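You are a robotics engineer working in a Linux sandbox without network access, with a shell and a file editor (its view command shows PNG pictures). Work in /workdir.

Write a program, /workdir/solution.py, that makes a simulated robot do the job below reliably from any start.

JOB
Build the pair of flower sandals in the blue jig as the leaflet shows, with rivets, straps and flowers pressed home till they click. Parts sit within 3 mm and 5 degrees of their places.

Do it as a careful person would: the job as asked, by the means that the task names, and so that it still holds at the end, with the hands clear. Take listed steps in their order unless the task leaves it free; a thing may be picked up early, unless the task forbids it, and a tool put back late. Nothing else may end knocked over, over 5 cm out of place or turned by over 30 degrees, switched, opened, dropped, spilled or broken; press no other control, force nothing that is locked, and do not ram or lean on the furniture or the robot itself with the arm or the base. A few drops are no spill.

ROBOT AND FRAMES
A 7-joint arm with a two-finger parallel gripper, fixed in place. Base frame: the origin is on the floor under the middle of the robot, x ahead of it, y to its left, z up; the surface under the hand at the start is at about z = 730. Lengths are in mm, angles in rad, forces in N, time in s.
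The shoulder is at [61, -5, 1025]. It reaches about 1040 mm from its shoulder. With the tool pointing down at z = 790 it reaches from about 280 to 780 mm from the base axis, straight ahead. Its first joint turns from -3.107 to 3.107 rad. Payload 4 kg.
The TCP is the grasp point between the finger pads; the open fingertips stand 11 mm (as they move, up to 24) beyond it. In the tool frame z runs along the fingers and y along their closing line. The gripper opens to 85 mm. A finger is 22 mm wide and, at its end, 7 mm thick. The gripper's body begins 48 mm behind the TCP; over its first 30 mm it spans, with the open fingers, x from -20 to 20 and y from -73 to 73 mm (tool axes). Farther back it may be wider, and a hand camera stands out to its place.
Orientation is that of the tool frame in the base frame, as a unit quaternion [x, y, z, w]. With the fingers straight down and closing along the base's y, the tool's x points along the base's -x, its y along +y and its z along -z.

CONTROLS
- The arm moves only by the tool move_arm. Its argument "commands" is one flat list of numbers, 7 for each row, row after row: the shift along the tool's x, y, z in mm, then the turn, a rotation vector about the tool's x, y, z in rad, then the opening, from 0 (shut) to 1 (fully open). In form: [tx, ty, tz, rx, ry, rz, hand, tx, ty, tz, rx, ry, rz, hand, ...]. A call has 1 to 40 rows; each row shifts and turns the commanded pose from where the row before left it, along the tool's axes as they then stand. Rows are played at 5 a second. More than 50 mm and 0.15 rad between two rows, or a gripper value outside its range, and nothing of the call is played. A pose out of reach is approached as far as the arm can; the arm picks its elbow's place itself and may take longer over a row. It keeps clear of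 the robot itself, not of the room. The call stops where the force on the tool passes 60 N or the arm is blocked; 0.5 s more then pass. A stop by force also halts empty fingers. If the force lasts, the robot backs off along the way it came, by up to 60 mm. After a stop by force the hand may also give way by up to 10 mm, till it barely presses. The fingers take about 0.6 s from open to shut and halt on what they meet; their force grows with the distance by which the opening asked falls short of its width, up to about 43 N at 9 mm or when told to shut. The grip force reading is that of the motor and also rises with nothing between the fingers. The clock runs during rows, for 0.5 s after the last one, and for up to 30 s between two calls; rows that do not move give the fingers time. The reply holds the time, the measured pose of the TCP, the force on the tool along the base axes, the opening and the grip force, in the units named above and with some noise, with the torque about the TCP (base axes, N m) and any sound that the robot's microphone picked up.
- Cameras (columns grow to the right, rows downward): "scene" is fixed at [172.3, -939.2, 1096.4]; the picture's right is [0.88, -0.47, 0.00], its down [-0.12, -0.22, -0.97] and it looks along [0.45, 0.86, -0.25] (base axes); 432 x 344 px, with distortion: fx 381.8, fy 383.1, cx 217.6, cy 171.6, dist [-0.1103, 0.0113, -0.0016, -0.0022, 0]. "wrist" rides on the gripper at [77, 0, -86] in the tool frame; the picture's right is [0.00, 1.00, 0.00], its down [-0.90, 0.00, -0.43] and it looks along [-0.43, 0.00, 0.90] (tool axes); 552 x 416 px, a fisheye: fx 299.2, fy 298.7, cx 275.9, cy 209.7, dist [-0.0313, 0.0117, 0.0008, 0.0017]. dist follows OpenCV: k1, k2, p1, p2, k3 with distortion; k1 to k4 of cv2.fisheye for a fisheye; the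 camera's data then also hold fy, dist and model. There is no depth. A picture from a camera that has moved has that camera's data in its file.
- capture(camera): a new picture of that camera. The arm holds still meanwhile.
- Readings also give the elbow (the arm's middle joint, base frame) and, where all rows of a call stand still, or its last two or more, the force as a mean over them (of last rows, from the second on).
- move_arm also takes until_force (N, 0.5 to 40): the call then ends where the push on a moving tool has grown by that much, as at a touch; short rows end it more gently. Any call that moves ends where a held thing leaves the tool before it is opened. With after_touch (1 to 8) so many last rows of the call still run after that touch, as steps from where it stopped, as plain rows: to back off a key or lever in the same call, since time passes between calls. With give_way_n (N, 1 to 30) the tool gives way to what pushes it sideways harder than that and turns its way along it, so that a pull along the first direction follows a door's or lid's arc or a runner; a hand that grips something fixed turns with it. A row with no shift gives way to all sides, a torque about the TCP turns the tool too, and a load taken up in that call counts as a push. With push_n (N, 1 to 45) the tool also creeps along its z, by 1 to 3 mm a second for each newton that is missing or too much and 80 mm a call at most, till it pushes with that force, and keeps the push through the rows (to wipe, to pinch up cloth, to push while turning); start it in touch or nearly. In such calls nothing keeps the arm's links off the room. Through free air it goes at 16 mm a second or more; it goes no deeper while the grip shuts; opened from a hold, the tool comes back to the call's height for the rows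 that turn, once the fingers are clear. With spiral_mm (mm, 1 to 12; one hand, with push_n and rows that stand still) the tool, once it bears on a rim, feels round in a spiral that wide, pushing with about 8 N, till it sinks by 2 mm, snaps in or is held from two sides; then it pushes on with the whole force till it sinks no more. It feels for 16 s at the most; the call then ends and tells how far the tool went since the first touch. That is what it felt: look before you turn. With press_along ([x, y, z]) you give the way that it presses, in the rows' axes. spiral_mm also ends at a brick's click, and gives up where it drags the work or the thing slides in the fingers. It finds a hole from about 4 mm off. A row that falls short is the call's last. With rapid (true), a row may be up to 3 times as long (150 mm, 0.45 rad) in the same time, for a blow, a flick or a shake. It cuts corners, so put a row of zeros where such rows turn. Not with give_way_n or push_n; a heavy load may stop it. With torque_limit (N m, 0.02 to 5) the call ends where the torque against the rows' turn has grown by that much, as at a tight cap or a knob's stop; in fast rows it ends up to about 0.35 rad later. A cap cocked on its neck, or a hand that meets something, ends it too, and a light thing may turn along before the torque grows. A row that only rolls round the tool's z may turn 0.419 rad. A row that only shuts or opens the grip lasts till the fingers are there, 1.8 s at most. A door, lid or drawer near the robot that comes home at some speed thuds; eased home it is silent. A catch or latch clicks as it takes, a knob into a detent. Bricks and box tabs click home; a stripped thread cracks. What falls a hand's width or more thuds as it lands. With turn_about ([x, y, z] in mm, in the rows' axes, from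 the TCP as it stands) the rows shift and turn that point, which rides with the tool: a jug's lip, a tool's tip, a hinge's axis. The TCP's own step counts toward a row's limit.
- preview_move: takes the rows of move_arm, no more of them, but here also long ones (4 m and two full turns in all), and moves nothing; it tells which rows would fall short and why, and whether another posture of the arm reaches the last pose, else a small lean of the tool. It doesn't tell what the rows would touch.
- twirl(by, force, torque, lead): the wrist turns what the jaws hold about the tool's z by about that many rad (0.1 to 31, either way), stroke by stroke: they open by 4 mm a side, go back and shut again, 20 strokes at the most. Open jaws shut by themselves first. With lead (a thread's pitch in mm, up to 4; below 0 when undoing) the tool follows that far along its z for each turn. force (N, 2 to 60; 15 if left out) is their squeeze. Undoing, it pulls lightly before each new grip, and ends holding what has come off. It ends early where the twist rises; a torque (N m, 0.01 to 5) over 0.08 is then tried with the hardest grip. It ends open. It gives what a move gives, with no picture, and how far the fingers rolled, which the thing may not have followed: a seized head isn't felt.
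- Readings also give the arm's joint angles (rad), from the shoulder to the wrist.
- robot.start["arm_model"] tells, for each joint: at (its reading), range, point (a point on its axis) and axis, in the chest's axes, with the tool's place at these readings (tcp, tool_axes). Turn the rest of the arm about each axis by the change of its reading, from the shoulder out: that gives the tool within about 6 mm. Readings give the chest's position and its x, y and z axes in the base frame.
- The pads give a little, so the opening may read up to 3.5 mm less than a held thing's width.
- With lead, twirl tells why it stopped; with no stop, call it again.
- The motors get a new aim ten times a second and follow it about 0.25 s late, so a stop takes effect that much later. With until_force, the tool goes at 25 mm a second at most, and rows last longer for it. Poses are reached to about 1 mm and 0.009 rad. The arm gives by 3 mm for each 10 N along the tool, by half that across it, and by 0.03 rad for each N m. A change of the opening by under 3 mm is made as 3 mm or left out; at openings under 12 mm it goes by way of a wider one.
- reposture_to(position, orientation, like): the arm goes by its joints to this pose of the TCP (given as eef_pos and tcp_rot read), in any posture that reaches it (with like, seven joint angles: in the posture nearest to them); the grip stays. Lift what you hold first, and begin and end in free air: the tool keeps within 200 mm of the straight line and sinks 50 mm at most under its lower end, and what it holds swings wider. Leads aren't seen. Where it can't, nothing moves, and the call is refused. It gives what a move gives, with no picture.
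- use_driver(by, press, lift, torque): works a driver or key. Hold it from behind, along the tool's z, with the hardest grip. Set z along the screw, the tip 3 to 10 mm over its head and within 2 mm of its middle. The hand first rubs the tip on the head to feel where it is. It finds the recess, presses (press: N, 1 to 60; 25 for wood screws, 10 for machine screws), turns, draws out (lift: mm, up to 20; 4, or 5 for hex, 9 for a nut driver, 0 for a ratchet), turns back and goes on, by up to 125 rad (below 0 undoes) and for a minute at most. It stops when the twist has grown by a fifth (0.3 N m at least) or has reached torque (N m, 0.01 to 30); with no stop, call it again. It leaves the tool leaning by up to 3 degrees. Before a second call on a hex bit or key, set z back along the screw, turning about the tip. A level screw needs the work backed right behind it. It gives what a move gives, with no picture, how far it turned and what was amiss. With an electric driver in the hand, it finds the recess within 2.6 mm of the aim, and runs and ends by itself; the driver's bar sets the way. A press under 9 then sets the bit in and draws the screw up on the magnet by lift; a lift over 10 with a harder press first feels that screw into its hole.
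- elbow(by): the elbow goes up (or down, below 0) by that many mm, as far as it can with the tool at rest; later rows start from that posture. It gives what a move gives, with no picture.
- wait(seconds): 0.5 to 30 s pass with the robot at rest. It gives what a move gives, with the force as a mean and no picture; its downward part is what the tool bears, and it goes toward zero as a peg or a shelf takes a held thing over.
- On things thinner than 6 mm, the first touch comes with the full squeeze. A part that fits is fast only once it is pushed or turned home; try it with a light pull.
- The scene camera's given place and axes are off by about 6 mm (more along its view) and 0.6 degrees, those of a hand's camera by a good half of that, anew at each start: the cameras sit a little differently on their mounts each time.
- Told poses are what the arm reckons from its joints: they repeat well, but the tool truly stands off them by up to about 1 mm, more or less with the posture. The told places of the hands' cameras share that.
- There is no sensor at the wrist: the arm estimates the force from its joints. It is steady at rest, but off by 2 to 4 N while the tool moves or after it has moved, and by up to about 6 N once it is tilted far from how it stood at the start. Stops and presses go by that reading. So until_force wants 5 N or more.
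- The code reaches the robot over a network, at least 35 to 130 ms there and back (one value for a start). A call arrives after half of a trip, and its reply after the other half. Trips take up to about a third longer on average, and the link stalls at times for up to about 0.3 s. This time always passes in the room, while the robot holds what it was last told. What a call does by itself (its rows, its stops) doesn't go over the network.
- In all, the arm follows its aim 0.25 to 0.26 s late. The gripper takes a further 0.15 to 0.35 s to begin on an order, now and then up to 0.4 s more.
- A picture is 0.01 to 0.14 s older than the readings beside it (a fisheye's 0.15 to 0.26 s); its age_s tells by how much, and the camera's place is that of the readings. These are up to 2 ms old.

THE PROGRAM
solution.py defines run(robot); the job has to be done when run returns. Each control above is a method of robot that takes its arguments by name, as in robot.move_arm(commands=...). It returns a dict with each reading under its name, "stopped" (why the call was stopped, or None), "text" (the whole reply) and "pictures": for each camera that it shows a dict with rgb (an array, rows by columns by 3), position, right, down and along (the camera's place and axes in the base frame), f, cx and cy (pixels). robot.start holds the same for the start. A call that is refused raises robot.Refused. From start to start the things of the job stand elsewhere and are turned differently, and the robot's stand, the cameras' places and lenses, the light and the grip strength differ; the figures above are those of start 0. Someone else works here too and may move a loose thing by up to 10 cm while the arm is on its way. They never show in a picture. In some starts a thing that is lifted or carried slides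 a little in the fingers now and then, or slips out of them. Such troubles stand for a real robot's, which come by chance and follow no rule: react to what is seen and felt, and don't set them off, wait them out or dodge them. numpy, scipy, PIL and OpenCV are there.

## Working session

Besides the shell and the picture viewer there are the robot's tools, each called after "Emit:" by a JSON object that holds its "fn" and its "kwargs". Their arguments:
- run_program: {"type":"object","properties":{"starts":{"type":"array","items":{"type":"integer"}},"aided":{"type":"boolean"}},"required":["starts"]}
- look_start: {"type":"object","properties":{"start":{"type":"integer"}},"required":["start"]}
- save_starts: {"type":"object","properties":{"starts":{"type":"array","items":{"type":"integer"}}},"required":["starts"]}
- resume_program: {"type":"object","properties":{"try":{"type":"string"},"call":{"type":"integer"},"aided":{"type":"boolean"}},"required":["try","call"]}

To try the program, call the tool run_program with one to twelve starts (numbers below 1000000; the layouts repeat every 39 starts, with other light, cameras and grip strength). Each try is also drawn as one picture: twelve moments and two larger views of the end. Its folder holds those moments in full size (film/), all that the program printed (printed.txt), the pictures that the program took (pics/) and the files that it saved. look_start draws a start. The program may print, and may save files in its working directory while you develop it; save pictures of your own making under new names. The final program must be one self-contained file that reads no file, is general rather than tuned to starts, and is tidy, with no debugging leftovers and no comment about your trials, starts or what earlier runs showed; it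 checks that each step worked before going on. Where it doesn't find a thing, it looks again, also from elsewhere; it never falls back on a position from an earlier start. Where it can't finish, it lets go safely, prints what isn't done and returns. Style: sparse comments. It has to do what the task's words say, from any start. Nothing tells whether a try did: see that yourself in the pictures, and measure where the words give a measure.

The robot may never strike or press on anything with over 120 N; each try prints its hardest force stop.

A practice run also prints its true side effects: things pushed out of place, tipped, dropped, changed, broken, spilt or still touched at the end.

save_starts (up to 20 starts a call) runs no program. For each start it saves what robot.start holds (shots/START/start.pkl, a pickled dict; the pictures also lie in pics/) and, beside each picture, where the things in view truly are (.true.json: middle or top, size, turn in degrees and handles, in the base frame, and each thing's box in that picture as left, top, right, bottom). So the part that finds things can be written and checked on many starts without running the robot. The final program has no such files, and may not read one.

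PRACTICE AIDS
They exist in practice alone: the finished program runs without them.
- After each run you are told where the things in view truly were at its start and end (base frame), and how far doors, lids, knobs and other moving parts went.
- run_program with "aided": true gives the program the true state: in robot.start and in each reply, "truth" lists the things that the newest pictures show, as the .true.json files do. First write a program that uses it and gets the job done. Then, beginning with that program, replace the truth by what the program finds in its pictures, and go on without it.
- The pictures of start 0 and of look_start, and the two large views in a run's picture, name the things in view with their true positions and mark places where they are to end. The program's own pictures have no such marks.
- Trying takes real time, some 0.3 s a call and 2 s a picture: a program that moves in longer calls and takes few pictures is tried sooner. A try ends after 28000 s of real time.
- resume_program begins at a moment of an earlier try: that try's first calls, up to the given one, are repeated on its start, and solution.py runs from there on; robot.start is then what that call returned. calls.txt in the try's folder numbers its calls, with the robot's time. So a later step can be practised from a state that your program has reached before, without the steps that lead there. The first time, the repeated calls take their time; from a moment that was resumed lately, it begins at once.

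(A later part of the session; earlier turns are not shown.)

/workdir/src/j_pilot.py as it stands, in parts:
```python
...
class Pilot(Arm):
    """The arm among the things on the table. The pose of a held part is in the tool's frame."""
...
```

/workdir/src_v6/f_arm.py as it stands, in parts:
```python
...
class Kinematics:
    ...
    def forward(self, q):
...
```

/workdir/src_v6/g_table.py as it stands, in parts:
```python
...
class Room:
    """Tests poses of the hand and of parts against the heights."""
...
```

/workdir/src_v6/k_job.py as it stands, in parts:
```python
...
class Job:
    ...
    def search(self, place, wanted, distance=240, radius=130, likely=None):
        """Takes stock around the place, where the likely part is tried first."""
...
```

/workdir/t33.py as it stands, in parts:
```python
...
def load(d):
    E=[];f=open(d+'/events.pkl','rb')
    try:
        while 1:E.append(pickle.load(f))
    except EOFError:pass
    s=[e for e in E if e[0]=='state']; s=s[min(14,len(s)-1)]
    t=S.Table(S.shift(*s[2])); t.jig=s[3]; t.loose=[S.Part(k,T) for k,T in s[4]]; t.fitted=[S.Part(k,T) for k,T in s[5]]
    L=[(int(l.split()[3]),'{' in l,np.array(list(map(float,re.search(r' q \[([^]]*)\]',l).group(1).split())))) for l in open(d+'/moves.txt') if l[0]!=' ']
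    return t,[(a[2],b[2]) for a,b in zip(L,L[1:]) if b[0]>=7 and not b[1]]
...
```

```bash
cd /workdir && cat > t35.py <<'E'
from t33 import *
arm=S.Pilot(R); kin=arm.kin
T,P,_=kin.forward(np.array([0.4,1.94,1.66,1.16,-0.25,1.31,-1.31])); print(P[[1,3,5]],T[:3,3],T[:3,2],kin.upper,kin.fore,kin.hand)
out=[]
for d in sorted(glob.glob('runs/03[012]_*')+glob.glob('runs/040_*')):
    t,_=load(d); room=S.Room(t)
    Q=[np.array(list(map(float,re.search(r' q \[([^]]*)\]',l).group(1).split()))) for l in open(d+'/moves.txt') if l[0]!=' ']
    c=[]
    for q in Q[::2]:
        P=kin.forward(q)[1]; L=np.linspace(P[3],P[5],7); c.append((L[:,2]-t.origin[2]).min())
    out.append('%s:%.0f'%(d[5:].replace('start',''),min(c)))
print(*out)
E
python3 t35.py; grep -h DETOUR runs/040_*/log.txt | cut -c1-140 | head -30
```

```text
[[  62.17   -4.93 1024.6 ]
 [ 424.17  140.62  866.8 ]
 [ 650.4   -76.01  839.35]] [ 506.47 -348.24  870.46] [-0.46 -0.88  0.1 ] 420.7540561562221 314.3524004342987 309.500982533918
030_20:161 030_21:204 030_22:319 030_23:130 030_24:204 030_25:209 030_26:212 030_27:165 030_28:166 031_20:164 031_22:165 031_23:136 031_26:209 031_39:204 031_43:212 031_46:207 031_56:159 031_57:145 031_67:200 032_40:131 032_42:166 032_44:134 032_45:135 032_47:161 032_48:223 032_49:133 032_55:165 032_62:132 032_65:166 032_80:130 032_92:166 040_101:86 040_102:210 040_103:203 040_105:208 040_108:149 040_114:162 040_89:208 040_90:130 040_91:169 040_93:137 040_97:167 040_99:206
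 684 c538       DETOUR from [ 0.4  0.8  1.   2.3  1.4 -1.   2.4] pred [-0.64  1.33  0.1   0.91 -0.82  1.72  2.52]
 755 c588       DETOUR from [-0.   1.3  0.7  1.1 -0.6  1.9  0.2] pred [ 0.81  1.25  1.17  1.74 -0.57  0.73 -1.22]
 763 c589       DETOUR from [ 0.4  1.9  1.7  1.2 -0.3  1.3 -1.3] pred [ 0.79  1.21  1.11  1.73 -0.49  0.7  -1.29]
 434 c351       DETOUR from [-0.1  1.2 -1.2  1.1 -2.2 -1.5  2.2] pred [ 0.32  0.94 -0.02  1.13 -0.04  1.23 -0.34]
 848 c646       DETOUR from [ 0.2  1.3 -0.5  0.   0.5  1.8 -0.3] pred None
  15 c9       DETOUR from [ 0.8  0.9  0.9  1.6 -0.7  1.1  0.6] pred [ 1.    0.91  1.15  1.45 -0.77  1.28 -1.  ]
  57 c36       DETOUR from [ 1.3 -0.2  1.1  2.4  0.3  0.7 -0.3] pred [ 0.02  0.14  0.71  2.17 -0.17  0.66  0.19]
 678 c508       DETOUR from [ 0.   0.9 -0.2  2.2  1.4 -0.9  0. ] pred [ 0.89  0.77  0.03  1.56 -0.02  0.81 -2.42]
 588 c484       DETOUR from [ 1.9  1.1  0.5  2.2  1.1  0.7 -3.1] pred None
 613 c497       DETOUR from [ 1.3  1.1 -0.2  2.2 -1.7 -1.3 -0.3] pred [ 0.37  1.3   0.09  0.36 -0.21  1.8  -0.37]
 630 c495       DETOUR from [-0.1  0.7 -0.5  1.5  0.4  1.  -0.5] pred [-0.94  1.14  0.51  1.97  1.93 -1.62  0.11]
 649 c505       DETOUR from [-1.   1.1  0.4  2.   1.9 -1.5  0.1] pred [-0.04  0.99 -0.11  1.08  0.08  1.43 -0.07]
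 882 c680       DETOUR from [-1.3  1.1 -0.6  2.2  1.3 -0.5  0.2] pred [-0.34  0.65 -0.1   1.89  0.11  0.61  0.17]
 505 c388       DETOUR from [ 0.2  1.4  0.1  0.2 -0.2  2.  -0.2] pred None
 590 c446       DETOUR from [ 0.6  0.9 -0.3  1.8 -1.5 -0.7 -2.3] pred [-0.68  1.25 -0.31  1.   -0.45  1.4   2.26]
```

```bash
cd /workdir && ls src && wc -l src/* && cat src/f_arm.py
```

```text
a_geom.py
b_mesh.py
c_view.py
d_fit.py
e_parts.py
f_arm.py
g_table.py
h_see.py
i_plan.py
j_pilot.py
k_job.py
   109 src/a_geom.py
   131 src/b_mesh.py
    96 src/c_view.py
   183 src/d_fit.py
   165 src/e_parts.py
   159 src/f_arm.py
   127 src/g_table.py
   203 src/h_see.py
   265 src/i_plan.py
   171 src/j_pilot.py
   454 src/k_job.py
  2063 total
# ---------------------------------------------------------------- the arm

class Kinematics:
    def __init__(self, start):
        model = start['arm_model']
        chest = pose(start['chest position'], np.array(start['chest axes'], float).T)
        self.at, self.limits = np.array(model['at']), np.array(model['range'])
        self.points = apply(chest, model['point'])
        self.axes = unit(np.array(model['axis']) @ chest[:3, :3].T)
        self.tool = chest @ pose(model['tcp'], Rotation.from_matrix(np.array(model['tool_axes']).T).as_matrix())
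        self.upright, points, _ = self.forward(np.zeros(7))
        self.shoulder = np.r_[points[0, :2], points[1, 2]]
        self.upper, self.fore = points[3, 2] - points[1, 2], points[5, 2] - points[3, 2]
        self.hand = self.upright[2, 3] - points[5, 2]

    def forward(self, q):
        R, t, points, axes = np.eye(3), np.zeros(3), [], []
        for point, axis, angle in zip(self.points, self.axes, q - self.at):
            points.append(R @ point + t)
            axes.append(R @ axis)
            R = R @ rotation(axis * angle)
            t = points[-1] - R @ point
        return pose(t, R) @ self.tool, np.array(points), np.array(axes)

    def follow(self, T, q, margin=0.08):
        """The joints near q that reach T, or None."""
        for _ in range(25):
            now, points, axes = self.forward(q)
            error = gap(now, T) / [300, 300, 300, 1, 1, 1]
            if np.linalg.norm(error) < 5e-4:
                return q
            J = np.vstack([cross(axes, now[:3, 3] - points).T / 300, axes.T])
            step = J.T @ np.linalg.solve(J @ J.T + 2e-4 * np.eye(6), error)
            q = np.clip(q + step * min(1, 0.4 / np.abs(step).max()), self.limits[:, 0] + margin, self.limits[:, 1] - margin)
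        return None

    def trace(self, poses, q):
        """The joints with which the arm ends when it sets out from q along the poses, or None if it falls short."""
        for T in divided(poses, 20, 0.06):
            q = None if q is None else self.follow(T, q, 0.03)
        return q

    def postures(self, T):
        """For each of the poses T, an easy posture with the elbow up and its awkwardness (infinite: out of reach)."""
        w = T[:, :3, 3] - self.hand * T[:, :3, 2] - self.shoulder
        cosine = (np.sum(w * w, 1) - self.upper ** 2 - self.fore ** 2) / (2 * self.upper * self.fore)
        q3, q4 = np.broadcast_arrays(np.array([0, 0.4, -0.4, 0.8, -0.8])[:, None], np.arccos(np.clip(cosine, -1, 1)))
        x, y, z = self.fore * np.sin(q4) * np.cos(q3), -self.fore * np.sin(q4) * np.sin(q3), self.upper + self.fore * np.cos(q4)
        q2 = np.arccos(np.clip(w[:, 2] / np.hypot(x, z), -1, 1)) - np.arctan2(x, z)
        q1 = np.arctan2(w[:, 1], w[:, 0]) - np.arctan2(y, x * np.cos(q2) + z * np.sin(q2))
        arm = rotations(EZ, q1) @ rotations(EY, q2) @ rotations(-EZ, q3) @ rotations(EY, q4)
        rest = arm.swapaxes(-1, -2) @ (T[:, :3, :3] @ self.upright[:3, :3].T)
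        bend = np.arccos(np.clip(rest[..., 2, 2], -1, 1))
        q = np.concatenate([np.stack([q1, q2, q3, q4, -np.arctan2(s * rest[..., 1, 2], s * rest[..., 0, 2]), s * bend,
                                      -np.arctan2(s * rest[..., 2, 1], -s * rest[..., 2, 0])], -1) for s in (1, -1)])
        size = np.abs(q)
        cost = (size[..., 2] + 4 * np.maximum(0, 0.35 - size[..., 5]) + 4 * np.maximum(0, size[..., 5] - 1.7)
                + 20 * np.maximum(0, size[..., 6] - 2.45) ** 2 + 0.5 * np.maximum(0, size[..., 4] - 1.2)
                + 4 * np.maximum(0, 0.55 - q[..., 3]) + 5 * np.maximum(0, q[..., 3] - 2.2))
        cost[np.any(size > [2.2, 2.0, 1, 2.44, 1.9, 1.92, 2.95], -1) | (cosine > 0.972)] = np.inf
        best, rows = cost.argmin(0), np.arange(len(T))
        return q[best, rows], cost[best, rows]


class Arm:
    OPEN = 85.3

    def __init__(self, robot):
        self.robot = robot
        self.kin = Kinematics(robot.start)
        self.lens = Lens(robot.start)
        self.reading = robot.start
        self.aim = self.tool
        self.asked = self.opening
        self.snaps, self.slipped = 0, False

    @property
    def tool(self):
        return pose(self.reading['eef_pos'], Rotation.from_quat(self.reading['tcp_rot']).as_matrix())

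    @property
    def joints(self):
        return np.array(self.reading['joint angles'], float)

    @property
    def opening(self):
        return float(self.reading['gripper_width'])

    @property
    def force(self):
        return np.array(self.reading['force'], float)

    @property
    def squeeze(self):
        return float(self.reading['gripper_force'])

    def _play(self, poses, **options):
        rows, before = [], self.aim
        for T in poses:
            step = inv(before) @ T
            rows += [*step[:3, 3], *rotvec(step[:3, :3]), float(np.clip(self.asked / self.OPEN, 0, 1))]
            before = T
        self.reading = self.robot.move_arm(commands=[float(x) for x in rows], **options)
        text = self.reading['text']
        heard = ' '.join(line for line in text.splitlines() if line.startswith('heard'))
        self.snaps += heard.count('snap') - heard.count('pop')
        self.slipped |= 'left the tool' in text
        whole = not self.reading['stopped'] and 'out of reach' not in text
        self.aim = before if whole and 'push_n' not in options else self.tool
        mm, degrees = apart(self.aim, self.tool)
        if (mm > 2 or degrees > 1.5) and np.linalg.norm(self.force) < 2.5:
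            self.aim = self.tool
        return whole

    def run(self, targets, step=48.0, **options):
        """Straight lines through the targets. False if the arm stopped on the way."""
        poses = divided([self.aim, *targets], step, 0.145)
        return all(self._play(poses[k:k + 40], **options) for k in range(0, len(poses), 40))

    def rest(self, rows=2, **options):
        return self._play([self.aim] * rows, **options)

    def grip(self, opening):
        self.asked = opening
        self.rest(1)
        return self.opening

    def settle(self, T, within=0.35, tries=6):
        """Comes to T as closely as the joints' steps allow."""
        self.run([T], 15)
        for k in range(tries):
            d = gap(self.tool, T)
            if np.hypot(d[0], d[1]) < within + 0.03 * k and abs(d[2]) < 0.6:
                break
            self.aim = nudge(self.aim, np.r_[-0.6 * d[:3], 0, 0, 0])
            self.run([T])

    def rise(self, height, step=25.0):
        return self.run([shift(z=height) @ self.aim], step)

    def reposture(self, T, q):
        try:
            self.reading = self.robot.reposture_to(
                position=T[:3, 3].tolist(), orientation=Rotation.from_matrix(T[:3, :3]).as_quat().tolist(), like=q.tolist())
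        except self.robot.Refused:
            return False
        self.aim = self.tool
        return not self.reading['stopped']

    def look(self):
        self.rest(1)
        return View(self.robot.capture(camera='wrist')['pictures']['wrist'], self.lens, self.opening)


def hand_pose(p, yaw, pitch=0.0):
    """The tool pointing down at p with its camera toward yaw; pitch raises the camera."""
    return shift(*p) @ turn(EZ, yaw) @ turn(EY, -pitch) @ turn(EX, 180)
```

```bash
cd /workdir && cat src/j_pilot.py
```

```text
# ---------------------------------------------------------------- moving over the bench

DETOURS = np.array([(0, 0, elbow, 0, roll, 0, -roll) for elbow in (0, 0.7, -0.7) for roll in (0, 0.8, -0.8, 1.5, -1.5)]
                   + [(swing, 0, 0, 0, 0, bend, 0) for swing, bend in ((0.5, 0), (-0.5, 0), (0, 0.6), (0, -0.6))])


class Trouble(Exception):
    """A try went amiss; the part is to be looked for around the place, first of all where it was last known."""

    def __init__(self, what, place, part=None):
        super().__init__(what)
        self.place, self.part = np.array(place), part


class Pilot(Arm):
    """The arm among the things on the table. The pose of a held part is in the tool's frame."""

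    def __init__(self, robot):
        super().__init__(robot)
        self.table = None
        self.held, self.held_width, self.free_width = None, 0.0, 0.0

    @property
    def tip(self):
        return apply(self.tool, (0, 0, fingertip(self.opening)))

    @property
    def home(self):
        return hand_pose(self.table.origin + (-90, 0, 190), 0, 15)

    def clearance(self, room, poses):
        clear = np.minimum(*(room.hand(poses, width, 0, roomy=True) for width in (self.opening, self.asked)))
        return np.minimum(clear, room.part(self.held.mesh, poses @ self.held.pose)) if self.held else clear

    def raised(self, poses, margin):
        poses = np.array(poses)
        poses[:, 2, 3] += np.maximum(0, margin - self.clearance(Room(self.table), poses))
        return poses

    def check_hold(self):
        if self.held and (self.slipped or self.squeeze < 4 or self.opening < self.held_width - 2.5):
            self.grip(max(min(self.asked, self.opening) - 3.2, 0))
            self.held_width, self.slipped = self.opening, False
            if self.squeeze < 6 or self.opening < 1.5:
                part, self.held = Part(self.held.key, self.tool @ self.held.pose), None
                raise Trouble('the part left the fingers', part.centre)

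    def _way(self, room, T, q, detour):
        """Poses that lead to T, turning as the joints do on their way to q, kept over the board and above what lies there."""
        share = np.linspace(0, 1, int(np.max(np.abs(q - self.joints) + 3 * np.abs(detour)) / 0.015) + 4)
        poses = [self.kin.forward(self.joints + (q - self.joints) * s + detour * np.sin(np.pi * s))[0] for s in share]
        first, last = gap(poses[0], self.aim), gap(poses[-1], T)
        poses = np.array([nudge(P, first + (last - first) * s) for P, s in zip(poses, share)])
        corners = np.vstack([self.table.origin[:2] + ((-220, -400), (60, 400)), poses[[0, -1], :2, 3]])
        poses[:, :2, 3] = np.clip(poses[:, :2, 3], corners.min(0), corners.max(0))
        poses[:, 2, 3] = self.aim[2, 3] + (T[2, 3] - self.aim[2, 3]) * share
        margin = 14 if self.held or apart(self.aim, T)[0] < 100 else 35
        least = poses[:, 2, 3] + margin - self.clearance(room, poses)
        z = np.maximum(poses[:, 2, 3], ndimage.maximum_filter1d(least, 9))
        poses[:, 2, 3] = np.minimum(np.maximum.accumulate(z), np.maximum.accumulate(z[::-1])[::-1])
        way = [poses[0]] * (2 if poses[0, 2, 3] > self.aim[2, 3] + 3 else 0) or [self.aim]
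        for P, after in zip(poses[1:], poses[2:]):
            mm, degrees = apart(way[-1], after)
            if mm > 46 or degrees > 8:
                way.append(P)
        return way + [poses[-1]] * (2 if poses[-1, 2, 3] > T[2, 3] + 3 else 0) + [T]

    def _easy(self, T, toward):
        q = self.kin.postures(toward[None])[0][0]
        return first_of(self.kin.follow(T, q), q)

    def _handy(self, q, toward):
        return abs(q[2]) < 1.2 and abs(q[4]) < 2.2 and self.kin.follow(toward, q) is not None

    def _best_way(self, T, toward):
        """The plain way to T, or a detour if that one would leave the arm twisted."""
        room, easy, (mm, degrees) = Room(self.table), self._easy(T, toward), apart(self.aim, T)
        near = self.kin.follow(T, self.joints) if mm < 120 and degrees < 30 else None
        ways = []
        for q, detour in [(first_of(near, easy), DETOURS[0])] + [(easy, detour) for detour in DETOURS]:
            way = self._way(room, T, q, detour)
            end = self.kin.trace([self.aim, *way], self.joints)
            handy = end is not None and self._handy(end, toward)
            if handy and not ways:
                return way
            ways.append((np.inf if end is None else 5 * (not handy) + np.abs(end - easy).max() + len(way) / 25, way))
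        return min(ways, key=lambda w: w[0])[1]

    def _untwist(self, T, q):
        """Takes up the posture q at T or, failing that, a plain one over the middle of the board."""
        self.rise(max(0, T[2, 3] - self.aim[2, 3]))
        self.check_hold()
        if not self.reposture(T, q):
            self.run(self._best_way(self.home, self.home))
            self.check_hold()
            self.reposture(self.home, self._easy(self.home, self.home))

    def travel(self, T, toward=None):
        """Goes to T in a posture from which the pose toward is reached too."""
        toward = first_of(toward, T)
        for lift in (0, 0, 110, 60):
            if lift:
                self._untwist(shift(z=lift) @ T, self._easy(T, toward))
            self.run(self._best_way(T, toward))
            self.check_hold()
            mm, degrees = apart(self.tool, T)
            if mm > 3 or degrees > 2:
                self.aim = self.tool
            elif lift or self._handy(self.joints, toward):
                return
        raise Trouble('the arm did not get there', apply(T, (0, 0, 24)))

    def aimed(self, target, distance, yaw, pitch):
        """The tool's pose from which the camera sees the target from that far."""
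        R = hand_pose((0, 0, 0), yaw, pitch)[:3, :3]
        return pose(target - R @ (distance * unit((-0.21, 0, 1)) + self.lens.mount[:3, 3]), R)

    def view(self, target, distance, yaw=0, pitch=12):
        """A look at the target; yaw counts from the side that is away from the robot."""
        yaw += heading(np.asarray(target) - self.kin.shoulder)
        changes = np.array(list(itertools.product((0, 25, -25, 50, -50), range(-32, 49, 8))))
        poses = np.array([self.aimed(target, distance, yaw + a, pitch + b) for a, b in changes])
        lifted = self.raised(poses, 30)
        cost = self.kin.postures(lifted)[1] + np.abs(changes) @ (1 / 40, 1 / 12) + (lifted - poses)[:, 2, 3] / 20
        self.travel(lifted[cost.argmin()])
        return self.look()

    def lower(self, T, step=5.0, force=6):
        """Moves to T or to a touch; returns how far above T it ended."""
        self.run([T], step, until_force=force)
        self.check_hold()
        return self.tool[2, 3] - T[2, 3]

    def push(self, limit, idle, floor):
        """Pushes down from a touch, undoing the arm's sideways drift, till a snap is heard, the force is at the limit
        or the TCP is at the floor; then eases off."""
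        inward, snaps = unit((self.kin.shoulder - self.tip)[:2]), self.snaps
        for _ in range(14):
            force = self.force - idle
            if force[2] > limit - 2.5 or self.snaps > snaps or self.tool[2, 3] < floor:
                break
            depth = min(0.7 * (limit - force[2]), 5.5)
            if not self._play([shift(*0.3 * force[:2] + 0.18 * depth * inward, -depth) @ self.aim] * 2):
                break
        self.run([pose(self.tool[:3, 3], self.aim[:3, :3])], 15)

    def take(self, part, move):
        """Closes the fingers on the part, which is no longer loose from then on."""
        squash = part.kind.squash
        self.grip(max(move.width - squash - (3.5 if squash else 4.7), 0))
        least = 1.5 if move.rough else move.width - 2 * squash - 6
        while self.squeeze < 12 and self.opening > least and self.asked > 0:
            self.grip(max(self.asked - 3.2, 0))
        if self.squeeze < 5 or not least < self.opening < (self.OPEN if move.rough else move.width + 4.5):
            raise Trouble('the fingers did not close on the part', part.centre, part)
        self.table.loose.remove(part)
        self.held, self.held_width, self.slipped = Part(part.key, inv(self.tool) @ part.pose), self.opening, False
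        self.free_width = move.width if squash else self.opening

    def release(self, gap=TIGHT_GAP + 1):
        """Lets go and lifts the fingers clear; returns the part where it was."""
        part, self.held = Part(self.held.key, self.tool @ self.held.pose), None
        self.grip(min(self.free_width + 2 * gap, self.OPEN))
        self.rise(max(apply(part.pose, part.mesh.V)[:, 2].max() + 16 - self.tip[2], 25), 15)
        return part


def first_of(value, otherwise):
    return otherwise if value is None else value
```

```bash
cd /workdir && cat src/k_job.py
```

```text
# ---------------------------------------------------------------- the job

class GiveUp(Exception):
    pass


@dataclasses.dataclass
class Step:
    """One part to fit: its seat is given from the part below it, or from the jig if there is none."""
    name: str
    side: int
    below: str
    seat: tuple
    shunned: list = dataclasses.field(default_factory=list)     # grasps that came to nothing
    pulls: int = 0

    @property
    def key(self):
        return (self.name, self.side if (self.name, self.side) in MESHES else 0)

    def __str__(self):
        return f"{'left' if self.side > 0 else 'right'} {self.name}"


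def leaflet():
    """The steps in their order."""
    seats = [('outsole', None, (*POCKET, 0)), ('midsole', 'outsole', (0, 0, LAYER)), ('footbed', 'midsole', (0, 0, LAYER)),
             ('cushion', 'footbed', (-POST, 0, LAYER)), ('rivet', 'footbed', (-POST, 0, LAYER + 4)),
             ('rivet', 'footbed', (POST, 0, LAYER)), *((name, 'footbed', (*slot[:2], 0)) for name, slot in SLOTS.items()),
             ('flower', 'toe strap', (0, 0, 33.4))]
    return [Step(name, side, below, (x, side * y, z)) for name, below, (x, y, z) in seats for side in (1, -1)]


def levelled(T, z):
    return shift(T[0, 3], T[1, 3], z) @ turn(EZ, heading(T[:3, 0]))


def likeliest(stops, sunk):
    """How far aside a hole most likely is, from the offsets and heights at which a part stopped over it."""
    xy = np.array(list(itertools.product(np.linspace(-2.6, 2.6, 27), repeat=2)))
    belief = np.exp(-0.5 * np.sum((xy / (1.0, 0.8)) ** 2, 1))
    for *offset, height in stops:
        near = np.exp(-0.5 * np.sum((xy - offset) ** 2, 1) / 0.5 ** 2)
        belief *= near if height < sunk else 1 - 0.85 * near
    return xy[belief.argmax()]


class Job:
    def __init__(self, robot):
        self.arm = Pilot(robot)
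        self.table = None
        self.built = {}

    # ---- looking

    def set_table(self, jig):
        self.table = self.arm.table = Table(jig)

    def find_work(self):
        """Finds the jig, feels its height and calibrates the camera on it."""
        arm = self.arm
        for x, y in ((640, 100), (580, -100), (580, 300), (700, 50), (520, 100)):
            self.set_table(shift(x - 70, y, JIG_TOP))
            arm.asked = arm.OPEN
            seen = find_jig(arm.view((x, y, JIG_TOP - 8), 380), (x - 260, y - 400), (x + 280, y + 400), 3, (0, -6, 6))
            if seen:
                self.set_table(levelled(seen.pose, JIG_TOP))
                place = self.table.origin
                views = [arm.view(place, *way) for way in ((230, 85, 5), (170, 0, -4), (230, -85, 5), (230, 0, 40), (270, 0, 12))]
                top = self.feel_jig()
                jig = None if top is None else calibrate(arm.lens, views, levelled(seen.pose, top))
                if jig is not None:
                    return self.set_table(jig)
        raise GiveUp('the jig was not found')

    def feel_jig(self):
        arm = self.arm
        for x, side in ((-20, 1), (-20, -1), (20, 1)):
            p = apply(self.table.jig, (x, side * POCKET[1], 0))
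            T = hand_pose(p + fingertip(0) * EZ, heading(p - arm.kin.shoulder))
            arm.asked = 0
            arm.travel(shift(z=22) @ T)
            touched = arm.lower(shift(z=-12) @ T, 2) > 2.5
            top = arm.tip[2]
            arm.rise(40)
            if touched and abs(top - p[2]) < 4 + 4 * (x > 0):
                return top
        return None

    def survey(self, distance=290, pitch=12):
        arm, origin = self.arm, self.table.origin
        arm.asked = arm.OPEN
        views = [arm.view(origin + (x, y, -8), distance, 0, pitch) for x, y in (
            (20, 130), (20, 390), (-170, 390), (-170, 130), (-170, -130), (-170, -390), (20, -390), (20, -130))]
        self.table.loose = [part for part in self.table.loose if part.score > 0.58]
        take_stock(self.table, views, origin[:2] - 999, origin[:2] + 999, list(MESHES))

    def search(self, place, wanted, distance=240, radius=130, likely=None):
        """Takes stock around the place, where the likely part is tried first."""
        arm, table = self.arm, self.table
        arm.asked = arm.OPEN
        place = np.r_[place[:2], table.board + 8]
        side = cross(EZ, unit(place - arm.kin.shoulder)) * radius * 0.4
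        views = [arm.view(place + offset, distance, 0, pitch) for offset, pitch in ((side, 5), (0, 32), (-side, 5))]
        if likely in table.loose:
            table.loose.remove(likely)
        known, seen = list(table.loose), likely and refit(table, likely, views)
        if seen and seen.score > (0.55 if table.lies_flat(seen) else 0.62):
            table.loose.insert(0, seen)
        take_stock(table, views, place[:2] - radius, place[:2] + radius, [wanted])
        if seen and table.missing(wanted) and not table.mistaken(seen) and not table.has_twin(seen):
            table.loose.append(seen)
        for part in table.loose:
            if part.key == wanted and part not in known:
                part.pose, part.inspected = (refit(table, part, views) or part).pose, True

    def hunt(self, key):
        """Looks for a part from afar, then place by place from close by; yields after each look."""
        for distance in (230, 180):
            for farther, pitch in ((60, 12), (10, 25), (110, 0)):
                self.survey(distance + farther, pitch)
                yield True
            for y, x in itertools.product(range(-480, 481, 160), (-230, -80, 70)):
                self.search(self.table.origin + (x, y, 0), key, distance, 110)
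                yield True

    def renew(self, part, views):
        """Brings the part's pose up to date from close views."""
        seen = refit(self.table, part, views)
        if seen is None:
            self.table.loose.remove(part)
            self.table.mistakes.append(part)
            raise Trouble('the part is not where it was', part.centre)
        part.pose = seen.pose

    def measure_held(self, view):
        """Brings the held part's pose up to date. Soles swivel in the grip, and anything may slide; False if unclear."""
        part = self.arm.held
        if part.kind.squash:
            part.close_up = CLOSE_UPS[part.key].narrowed(min((view.opening + 0.8) / self.arm.free_width, 1))
        P = apply(part.pose, part.mesh.surface)
        pinched = P[np.argsort(np.maximum(np.abs(P[:, 0]) - 11, P[:, 2] - fingertip(view.opening)))[:200]].mean(0)
        lever = np.eye(6)
        lever[:3, 3:] = np.cross(part.pose[:3, 3] - pinched, np.eye(3))

        def best_fit(starts, spread, sigmas):
            return max((Fit(part.close_up, nudge(part.pose, lever @ (x, 0, z, 0, ry, rz)), [view], lever * np.square(spread) @ lever.T,
                            sigmas, riding=True) for x, z, ry, rz in starts), key=lambda fit: fit.score)

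        fine, coarse = (3, 2, 1.5, 1.2, 1, 1), (6, 4, 3, 2, 1.5, 1.2, 1, 1)
        if part.key[1]:
            fit = best_fit(itertools.product([0], [0], (0, -0.06), (-0.04, 0.04)), [2, 0.7, 0.1, 0.02, 0.08, 0.07], coarse)
        else:
            spread = [0.4, 0.6, 0.25, 0.015, 0.015, 0.15 if part.name == 'flower' else 0.04]
            fit = best_fit([(0, 0, 0, np.radians(spin)) for spin in part.kind.spins], spread, fine)
        if part.mesh.radius > 20 and fit.score < 0.72:
            slides = [(0, 0, 0, 0), (0, 4, 0, 0), (0, -4, 0, 0), (5, 0, 0, 0), (-5, 0, 0, 0), (0, 0, 0.2, 0), (0, 0, -0.2, 0)]
            slid = best_fit(slides, [4, 1, 4, 0.03, 0.2, 0.06], coarse)
            fit = slid if slid.score > fit.score + 0.09 else fit
        if fit.score > 0.4:
            part.pose = fit.pose
        return fit.score > 0.45 or not part.key[1]

    def measure_work(self, view, step):
        """Brings the jig and the part below the step's seat up to date."""
        arm, table = self.arm, self.table
        held = [(arm.held.mesh, view.tool @ arm.held.pose)] if arm.held else []
        fit = Fit(JIG, table.jig, [view], [2, 2, 0.6, 0.004, 0.004, 0.02], (5, 3, 2, 1.5, 1.2, 1), screens=held + table.screens(table.jig[:3, 3]))
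        if fit.score < 0.4:
            return False
        table.move_jig(levelled(fit.pose, (fit.pose[2, 3] + table.origin[2]) / 2))
        below = self.built.get((step.below, step.side))
        if below:
            fit = Fit(below.close_up, below.pose, [view], [0.5, 0.5, 0.3, 0.003, 0.003, 0.008], (2, 1.5, 1.2, 1),
                      screens=held + table.screens(below.centre, below))
            if fit.score > 0.45 and fit.share > 0.3:
                below.pose = levelled(fit.pose, below.pose[2, 3])
        return True

    def refind_jig(self):
        jig = self.table.jig
        for yaw in (0, 60, -60):
            view = self.arm.view(jig[:3, 3], 300, yaw, 0)
            seen = find_jig(view, jig[:2, 3] - 230, jig[:2, 3] + 230, 3, heading(jig[:3, 0]) + np.arange(-30, 31, 5))
            if seen:
                return self.table.move_jig(levelled(seen.pose, self.table.origin[2]))

    def seat(self, step):
        below = self.built.get((step.below, step.side))
        return (below.pose if below else self.table.jig) @ shift(*step.seat)

    # ---- handling

    def pick(self, part, move, planner):
        """Looks from two sides and takes the part. False if the grasp has to be planned anew."""
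        arm = self.arm
        arm.asked = min(move.width + 2 * move.gap + 6 * move.rough, arm.OPEN)
        tool = part.pose @ move.grasp
        above = arm.raised([shift(z=30) @ tool], 14)[0]
        aside = arm.raised([above @ shift(x, y) for x, y in ((-55, 0), (-25, 45), (-25, -45), (15, 50), (15, -50), (0, 0))], 16)
        cost = arm.kin.postures(aside)[1] + 0.3 * np.arange(len(aside)) + (aside[:, 2, 3] - above[2, 3]) / 15
        views = []
        for T in (aside[cost.argmin()], above):
            arm.travel(T, tool)
            views.append(arm.look())
        self.renew(part, views)
        planned, tool = tool, part.pose @ move.grasp
        clear = planner.room.hand(tool[None], move.width, move.gap)[0]
        if clear < -1.2 or apart(planned, tool)[1] > 8 or arm.kin.follow(tool, arm.joints, 0.05) is None:
            return False
        arm.run([shift(z=above[2, 3] - planned[2, 3]) @ tool])
        height = arm.lower(tool, force=6 if tool[2, 2] < -0.9 else 8)
        if height > 3:
            raise Trouble('the fingers met something', part.centre, part)
        if arm.reading['stopped']:
            arm.rise(0.6)
        arm.take(part, move)
        arm.rise(14, 7)
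        arm.check_hold()
        return True

    def put_aside(self, move):
        """Sets the held part down on the board."""
        arm = self.arm
        tool = move.target @ inv(arm.held.pose)
        arm.travel(shift(z=14) @ tool, tool)
        if not move.rough and self.measure_held(arm.look()):
            better = move.target @ inv(arm.held.pose)
            if Room(self.table).hand(better[None], arm.opening, TIGHT_GAP)[0] > -3 and arm.kin.follow(better, arm.joints) is not None:
                tool = better
                arm.run([shift(z=10) @ tool])
        arm.lower(shift(z=-8) @ tool, 3, 6 if tool[2, 2] < -0.9 else 8)
        part = arm.release(move.gap + 1)
        part.pose = part.turned(part.to_rest())
        part.pose = shift(*part.centre[:2], self.table.board) @ grounded(part.mesh, part.pose)
        self.table.loose.insert(0, part)

    def put_back(self):
        """Sets the held part down, as it can't be fitted in this hold."""
        arm = self.arm
        planner = Planner(arm.kin, self.table, Part(arm.held.key, arm.tool @ arm.held.pose))
        move = planner.set_aside([(0, inv(arm.held.pose), arm.opening)])
        if move is None:
            raise GiveUp('there is no room to set a part down')
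        self.put_aside(move)

    def insert(self, step, move):
        """Brings the held part onto its seat, feeling for the hole from try to try; tells whether it went in."""
        arm, part = self.arm, self.arm.held
        kind, spin = part.kind, inv(self.seat(step)) @ move.target
        spin[:3, 3] = 0
        halfway, stops = (kind.entry + kind.short) / 2, []
        sunk = halfway - 0.25
        for _ in range(14 if part.mesh.radius < 20 else 6):
            tool = self.seat(step) @ spin @ inv(part.pose)
            arm.travel(shift(z=kind.entry + 8) @ tool, tool)
            view = arm.look()
            if not self.measure_held(view):
                return False
            if not self.measure_work(view, step):
                self.refind_jig()
                continue
            tool = self.seat(step) @ spin @ inv(part.pose)
            if (Room(self.table).hand((shift(z=kind.short) @ tool)[None], arm.free_width, TIGHT_GAP)[0] < -1.2
                    or arm.kin.follow(tool, arm.joints, 0.05) is None):
                return False
            arm.settle(shift(*likeliest(stops, sunk), kind.entry + 2.5) @ tool)
            end = -4 if kind.clicks else kind.short - 0.5
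            height = arm.lower(shift(z=end - kind.entry - 2.5) @ arm.aim, 2) + end
            if kind.short + 2 < height < 0.7 * kind.entry:
                height = arm.lower(shift(z=-4 - height) @ arm.aim, 2, 11) - 4
            if height < sunk:
                return True
            stops.append((*(arm.tool - tool)[:2, 3], height))
            sunk = max(sunk, min(height - 1.2, halfway + 0.3))
            arm.rise(8)
        return False

    def inspect(self, step, part):
        """Looks at the part over its seat and notes its pose. False if it isn't made out."""
        view = self.arm.look()
        self.measure_work(view, step)
        screens = self.table.screens(part.centre, part)
        starts = [shift(z=z) @ part.pose @ turn(EZ, spin) for z in ((-2, 3) if part.key[1] else (0,)) for spin in part.kind.spins]
        spread = [2, 2, 1.5, 0.04, 0.04, 0.15 if part.name == 'flower' else 0.04]
        fit = max((Fit(part.close_up, T, [view], spread, screens=screens) for T in starts), key=lambda fit: fit.score)
        if fit.score > 0.5:
            part.pose = fit.pose
        return fit.score > 0.5

    def press(self, part, seat, force):
        """Presses the part down; False if the fingers didn't meet it."""
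        arm, kind = self.arm, part.kind
        level, opening = kind.press
        high = max(part.misfit(seat)[1], 0)
        hover = high + (24 if kind.clasped else 6)
        ways = np.array(list(itertools.product(range(0, 360, 180 if kind.clasped else 30), (0, 5, -5, 10, -10, 16, -16))))
        tools = np.array([seat @ hand_pose(level * EZ, *way) @ shift(z=-fingertip(opening)) for way in ways])
        cost = (arm.kin.postures(shift(z=-25) @ tools)[1] + arm.kin.postures(shift(z=hover + 12) @ tools)[1] + np.abs(ways[:, 1]) / 4
                + (1 - tools[:, :3, 0] @ arm.tool[:3, 0]) * 2 + 99 * (Room(self.table, part).hand(tools, opening, 0) < 1.5))
        tool = tools[cost.argmin()]
        arm.grip(opening)
        arm.travel(shift(z=hover + 3) @ tool, tool)
        arm.settle(shift(z=hover) @ tool, 0.6, 2)
        idle = arm.force
        if kind.clasped:
            met = arm.lower(shift(z=high - hover) @ arm.aim) < 2 and abs(arm.grip(0) - kind.width) < 3
        else:
            met = -2.5 < arm.lower(shift(z=-7 - hover) @ arm.aim, 2.5) - 7 < high + 3.5
        if met:
            arm.push(force, idle, tool[2, 3] - 7)
        if kind.clasped:
            arm.grip(opening)
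        arm.run([shift(z=hover + 19) @ tool], 15)
        return met

    def press_home(self, step, part):
        """Checks the part that was let go over its seat, and presses it home as needed."""
        arm, clicks = self.arm, part.kind.clicks
        self.table.fitted.append(part)
        home, met = False, True
        for force in (47, 52, 54, None) if clicks else (12, 18, 24, 24, None):
            seen = self.inspect(step, part)
            seat = self.seat(step)
            if not (part.is_over(seat) if seen else clicks and met):
                break
            _, high, tilted, _ = part.misfit(seat)
            down = high < 1.6 and tilted < 3.5
            home = arm.snaps > 0 or (down and not force) if clicks else down
            if force and not home:
                met = self.press(part, seat, force)
                home = clicks and met and arm.snaps > 0
            if home:
                break
            arm.grip(50)
        if not home:
            self.table.fitted.remove(part)
            raise Trouble('the part did not go home', part.centre, part)
        part.pose = levelled(part.pose, seat[2, 3]) if part.key[1] else seat
        self.built[step.name, step.side] = part

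    def drag(self, part, tool, opening, way):
        """Draws the part along, by open fingertips behind it or by shut ones on top of it."""
        arm = self.arm
        arm.asked = opening
        arm.travel(shift(z=18) @ tool, tool)
        arm.settle(shift(z=12) @ tool, 0.6, 2)
        if opening:
            if arm.lower(shift(z=-12) @ arm.aim, 2.5, 7) < 3:
                arm.run([shift(*way) @ arm.aim], 5, until_force=10)
        elif arm.lower(shift(z=-19) @ arm.aim, 2.5, 7) > 1.5:
            arm.run([arm.aim] * 3 + [shift(*way) @ arm.aim], 6, push_n=10, press_along=(-arm.aim[2, :3]).tolist())
        arm.rise(35)
        self.table.loose.remove(part)
        self.search(part.centre + 0.7 * way, part.key)

    def try_step(self, step, hunt):
        """One try at a step, or one move toward it. True once the part is fitted."""
        arm, table = self.arm, self.table
        while not (parts := [p for p in table.loose if p.key == step.key]):
            if not next(hunt, False):
                raise GiveUp(f'no {step.name} was found')
        for part in parts:
            planner = Planner(arm.kin, table, part, step.shunned)
            move = planner.plan(self.seat(step))
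            if move:
                break
        else:
            part = parts[0]
            if not part.inspected:
                self.search(part.centre, step.key, 200, 90, part)
                return False
            planner, pull, sole = Planner(arm.kin, table, part, step.shunned), None, bool(part.key[1])
            move = planner.set_aside(planner.holds())
            height = apply(part.pose, part.mesh.V)[:, 2].min() - table.board
            if height < 6:
                hooked = (step.pulls + (sole and height > -3)) % 2
                pull = planner.pull(hooked) or planner.pull(not hooked)
            if pull and (move is None or (sole + len(step.shunned) + step.pulls // 3) % 2):
                step.pulls += 1
                self.drag(part, *pull)
                return False
            if move is None:
                raise GiveUp(f'the {step.name} is out of reach')
        step.shunned.append(move.grasp)
        if not self.pick(part, move, planner):
            return False
        if not move.final:
            self.put_aside(move)
            step.shunned.pop()
            return False
        arm.snaps = 0
        if not self.insert(step, move):
            self.put_back()
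            return False
        self.press_home(step, arm.release())
        return True

    def recover(self, step, trouble):
        """Finds the part again. True if it turns out to be fitted."""
        arm, table = self.arm, self.table
        if arm.held:
            self.put_back()
            return False
        arm.grip(min(arm.opening + 8, arm.OPEN))
        arm.rise(40)
        self.search(trouble.place, step.key, likely=trouble.part)
        for part in table.loose:
            if part.key == step.key and part.is_over(self.seat(step)) and not (trouble.part and trouble.part.retried):
                part.retried = True
                table.loose.remove(part)
                self.press_home(step, part)
                return True
        return False

    def do(self, step):
        seat = self.seat(step)[:3, 3]
        self.table.loose.sort(key=lambda p: np.linalg.norm(p.centre - seat))
        hunt, trouble = self.hunt(step.key), None
        for _ in range(36):
            try:
                if trouble and self.recover(step, trouble):
                    return
                trouble = None
                if self.try_step(step, hunt):
                    return
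            except Trouble as new:
                trouble = new
        raise GiveUp(f'the {step} could not be fitted')

    def stand_clear(self):
        arm = self.arm
        if arm.held:
            with contextlib.suppress(Trouble, GiveUp):
                self.put_back()
        if arm.held:
            arm.run([shift(z=self.table.bench - arm.tip[2]) @ arm.aim], 5, until_force=6)
            arm.release()
        arm.rise(60)
        with contextlib.suppress(Trouble):
            arm.travel(arm.home)


def run(robot):
    job, steps = Job(robot), leaflet()
    try:
        job.find_work()
        job.survey()
        while steps:
            job.do(steps[0])
            steps.pop(0)
    except (GiveUp, Trouble) as why:
        print(f"Stopped: {why}. Not done: {', '.join(map(str, steps))}.")
    job.stand_clear()
```

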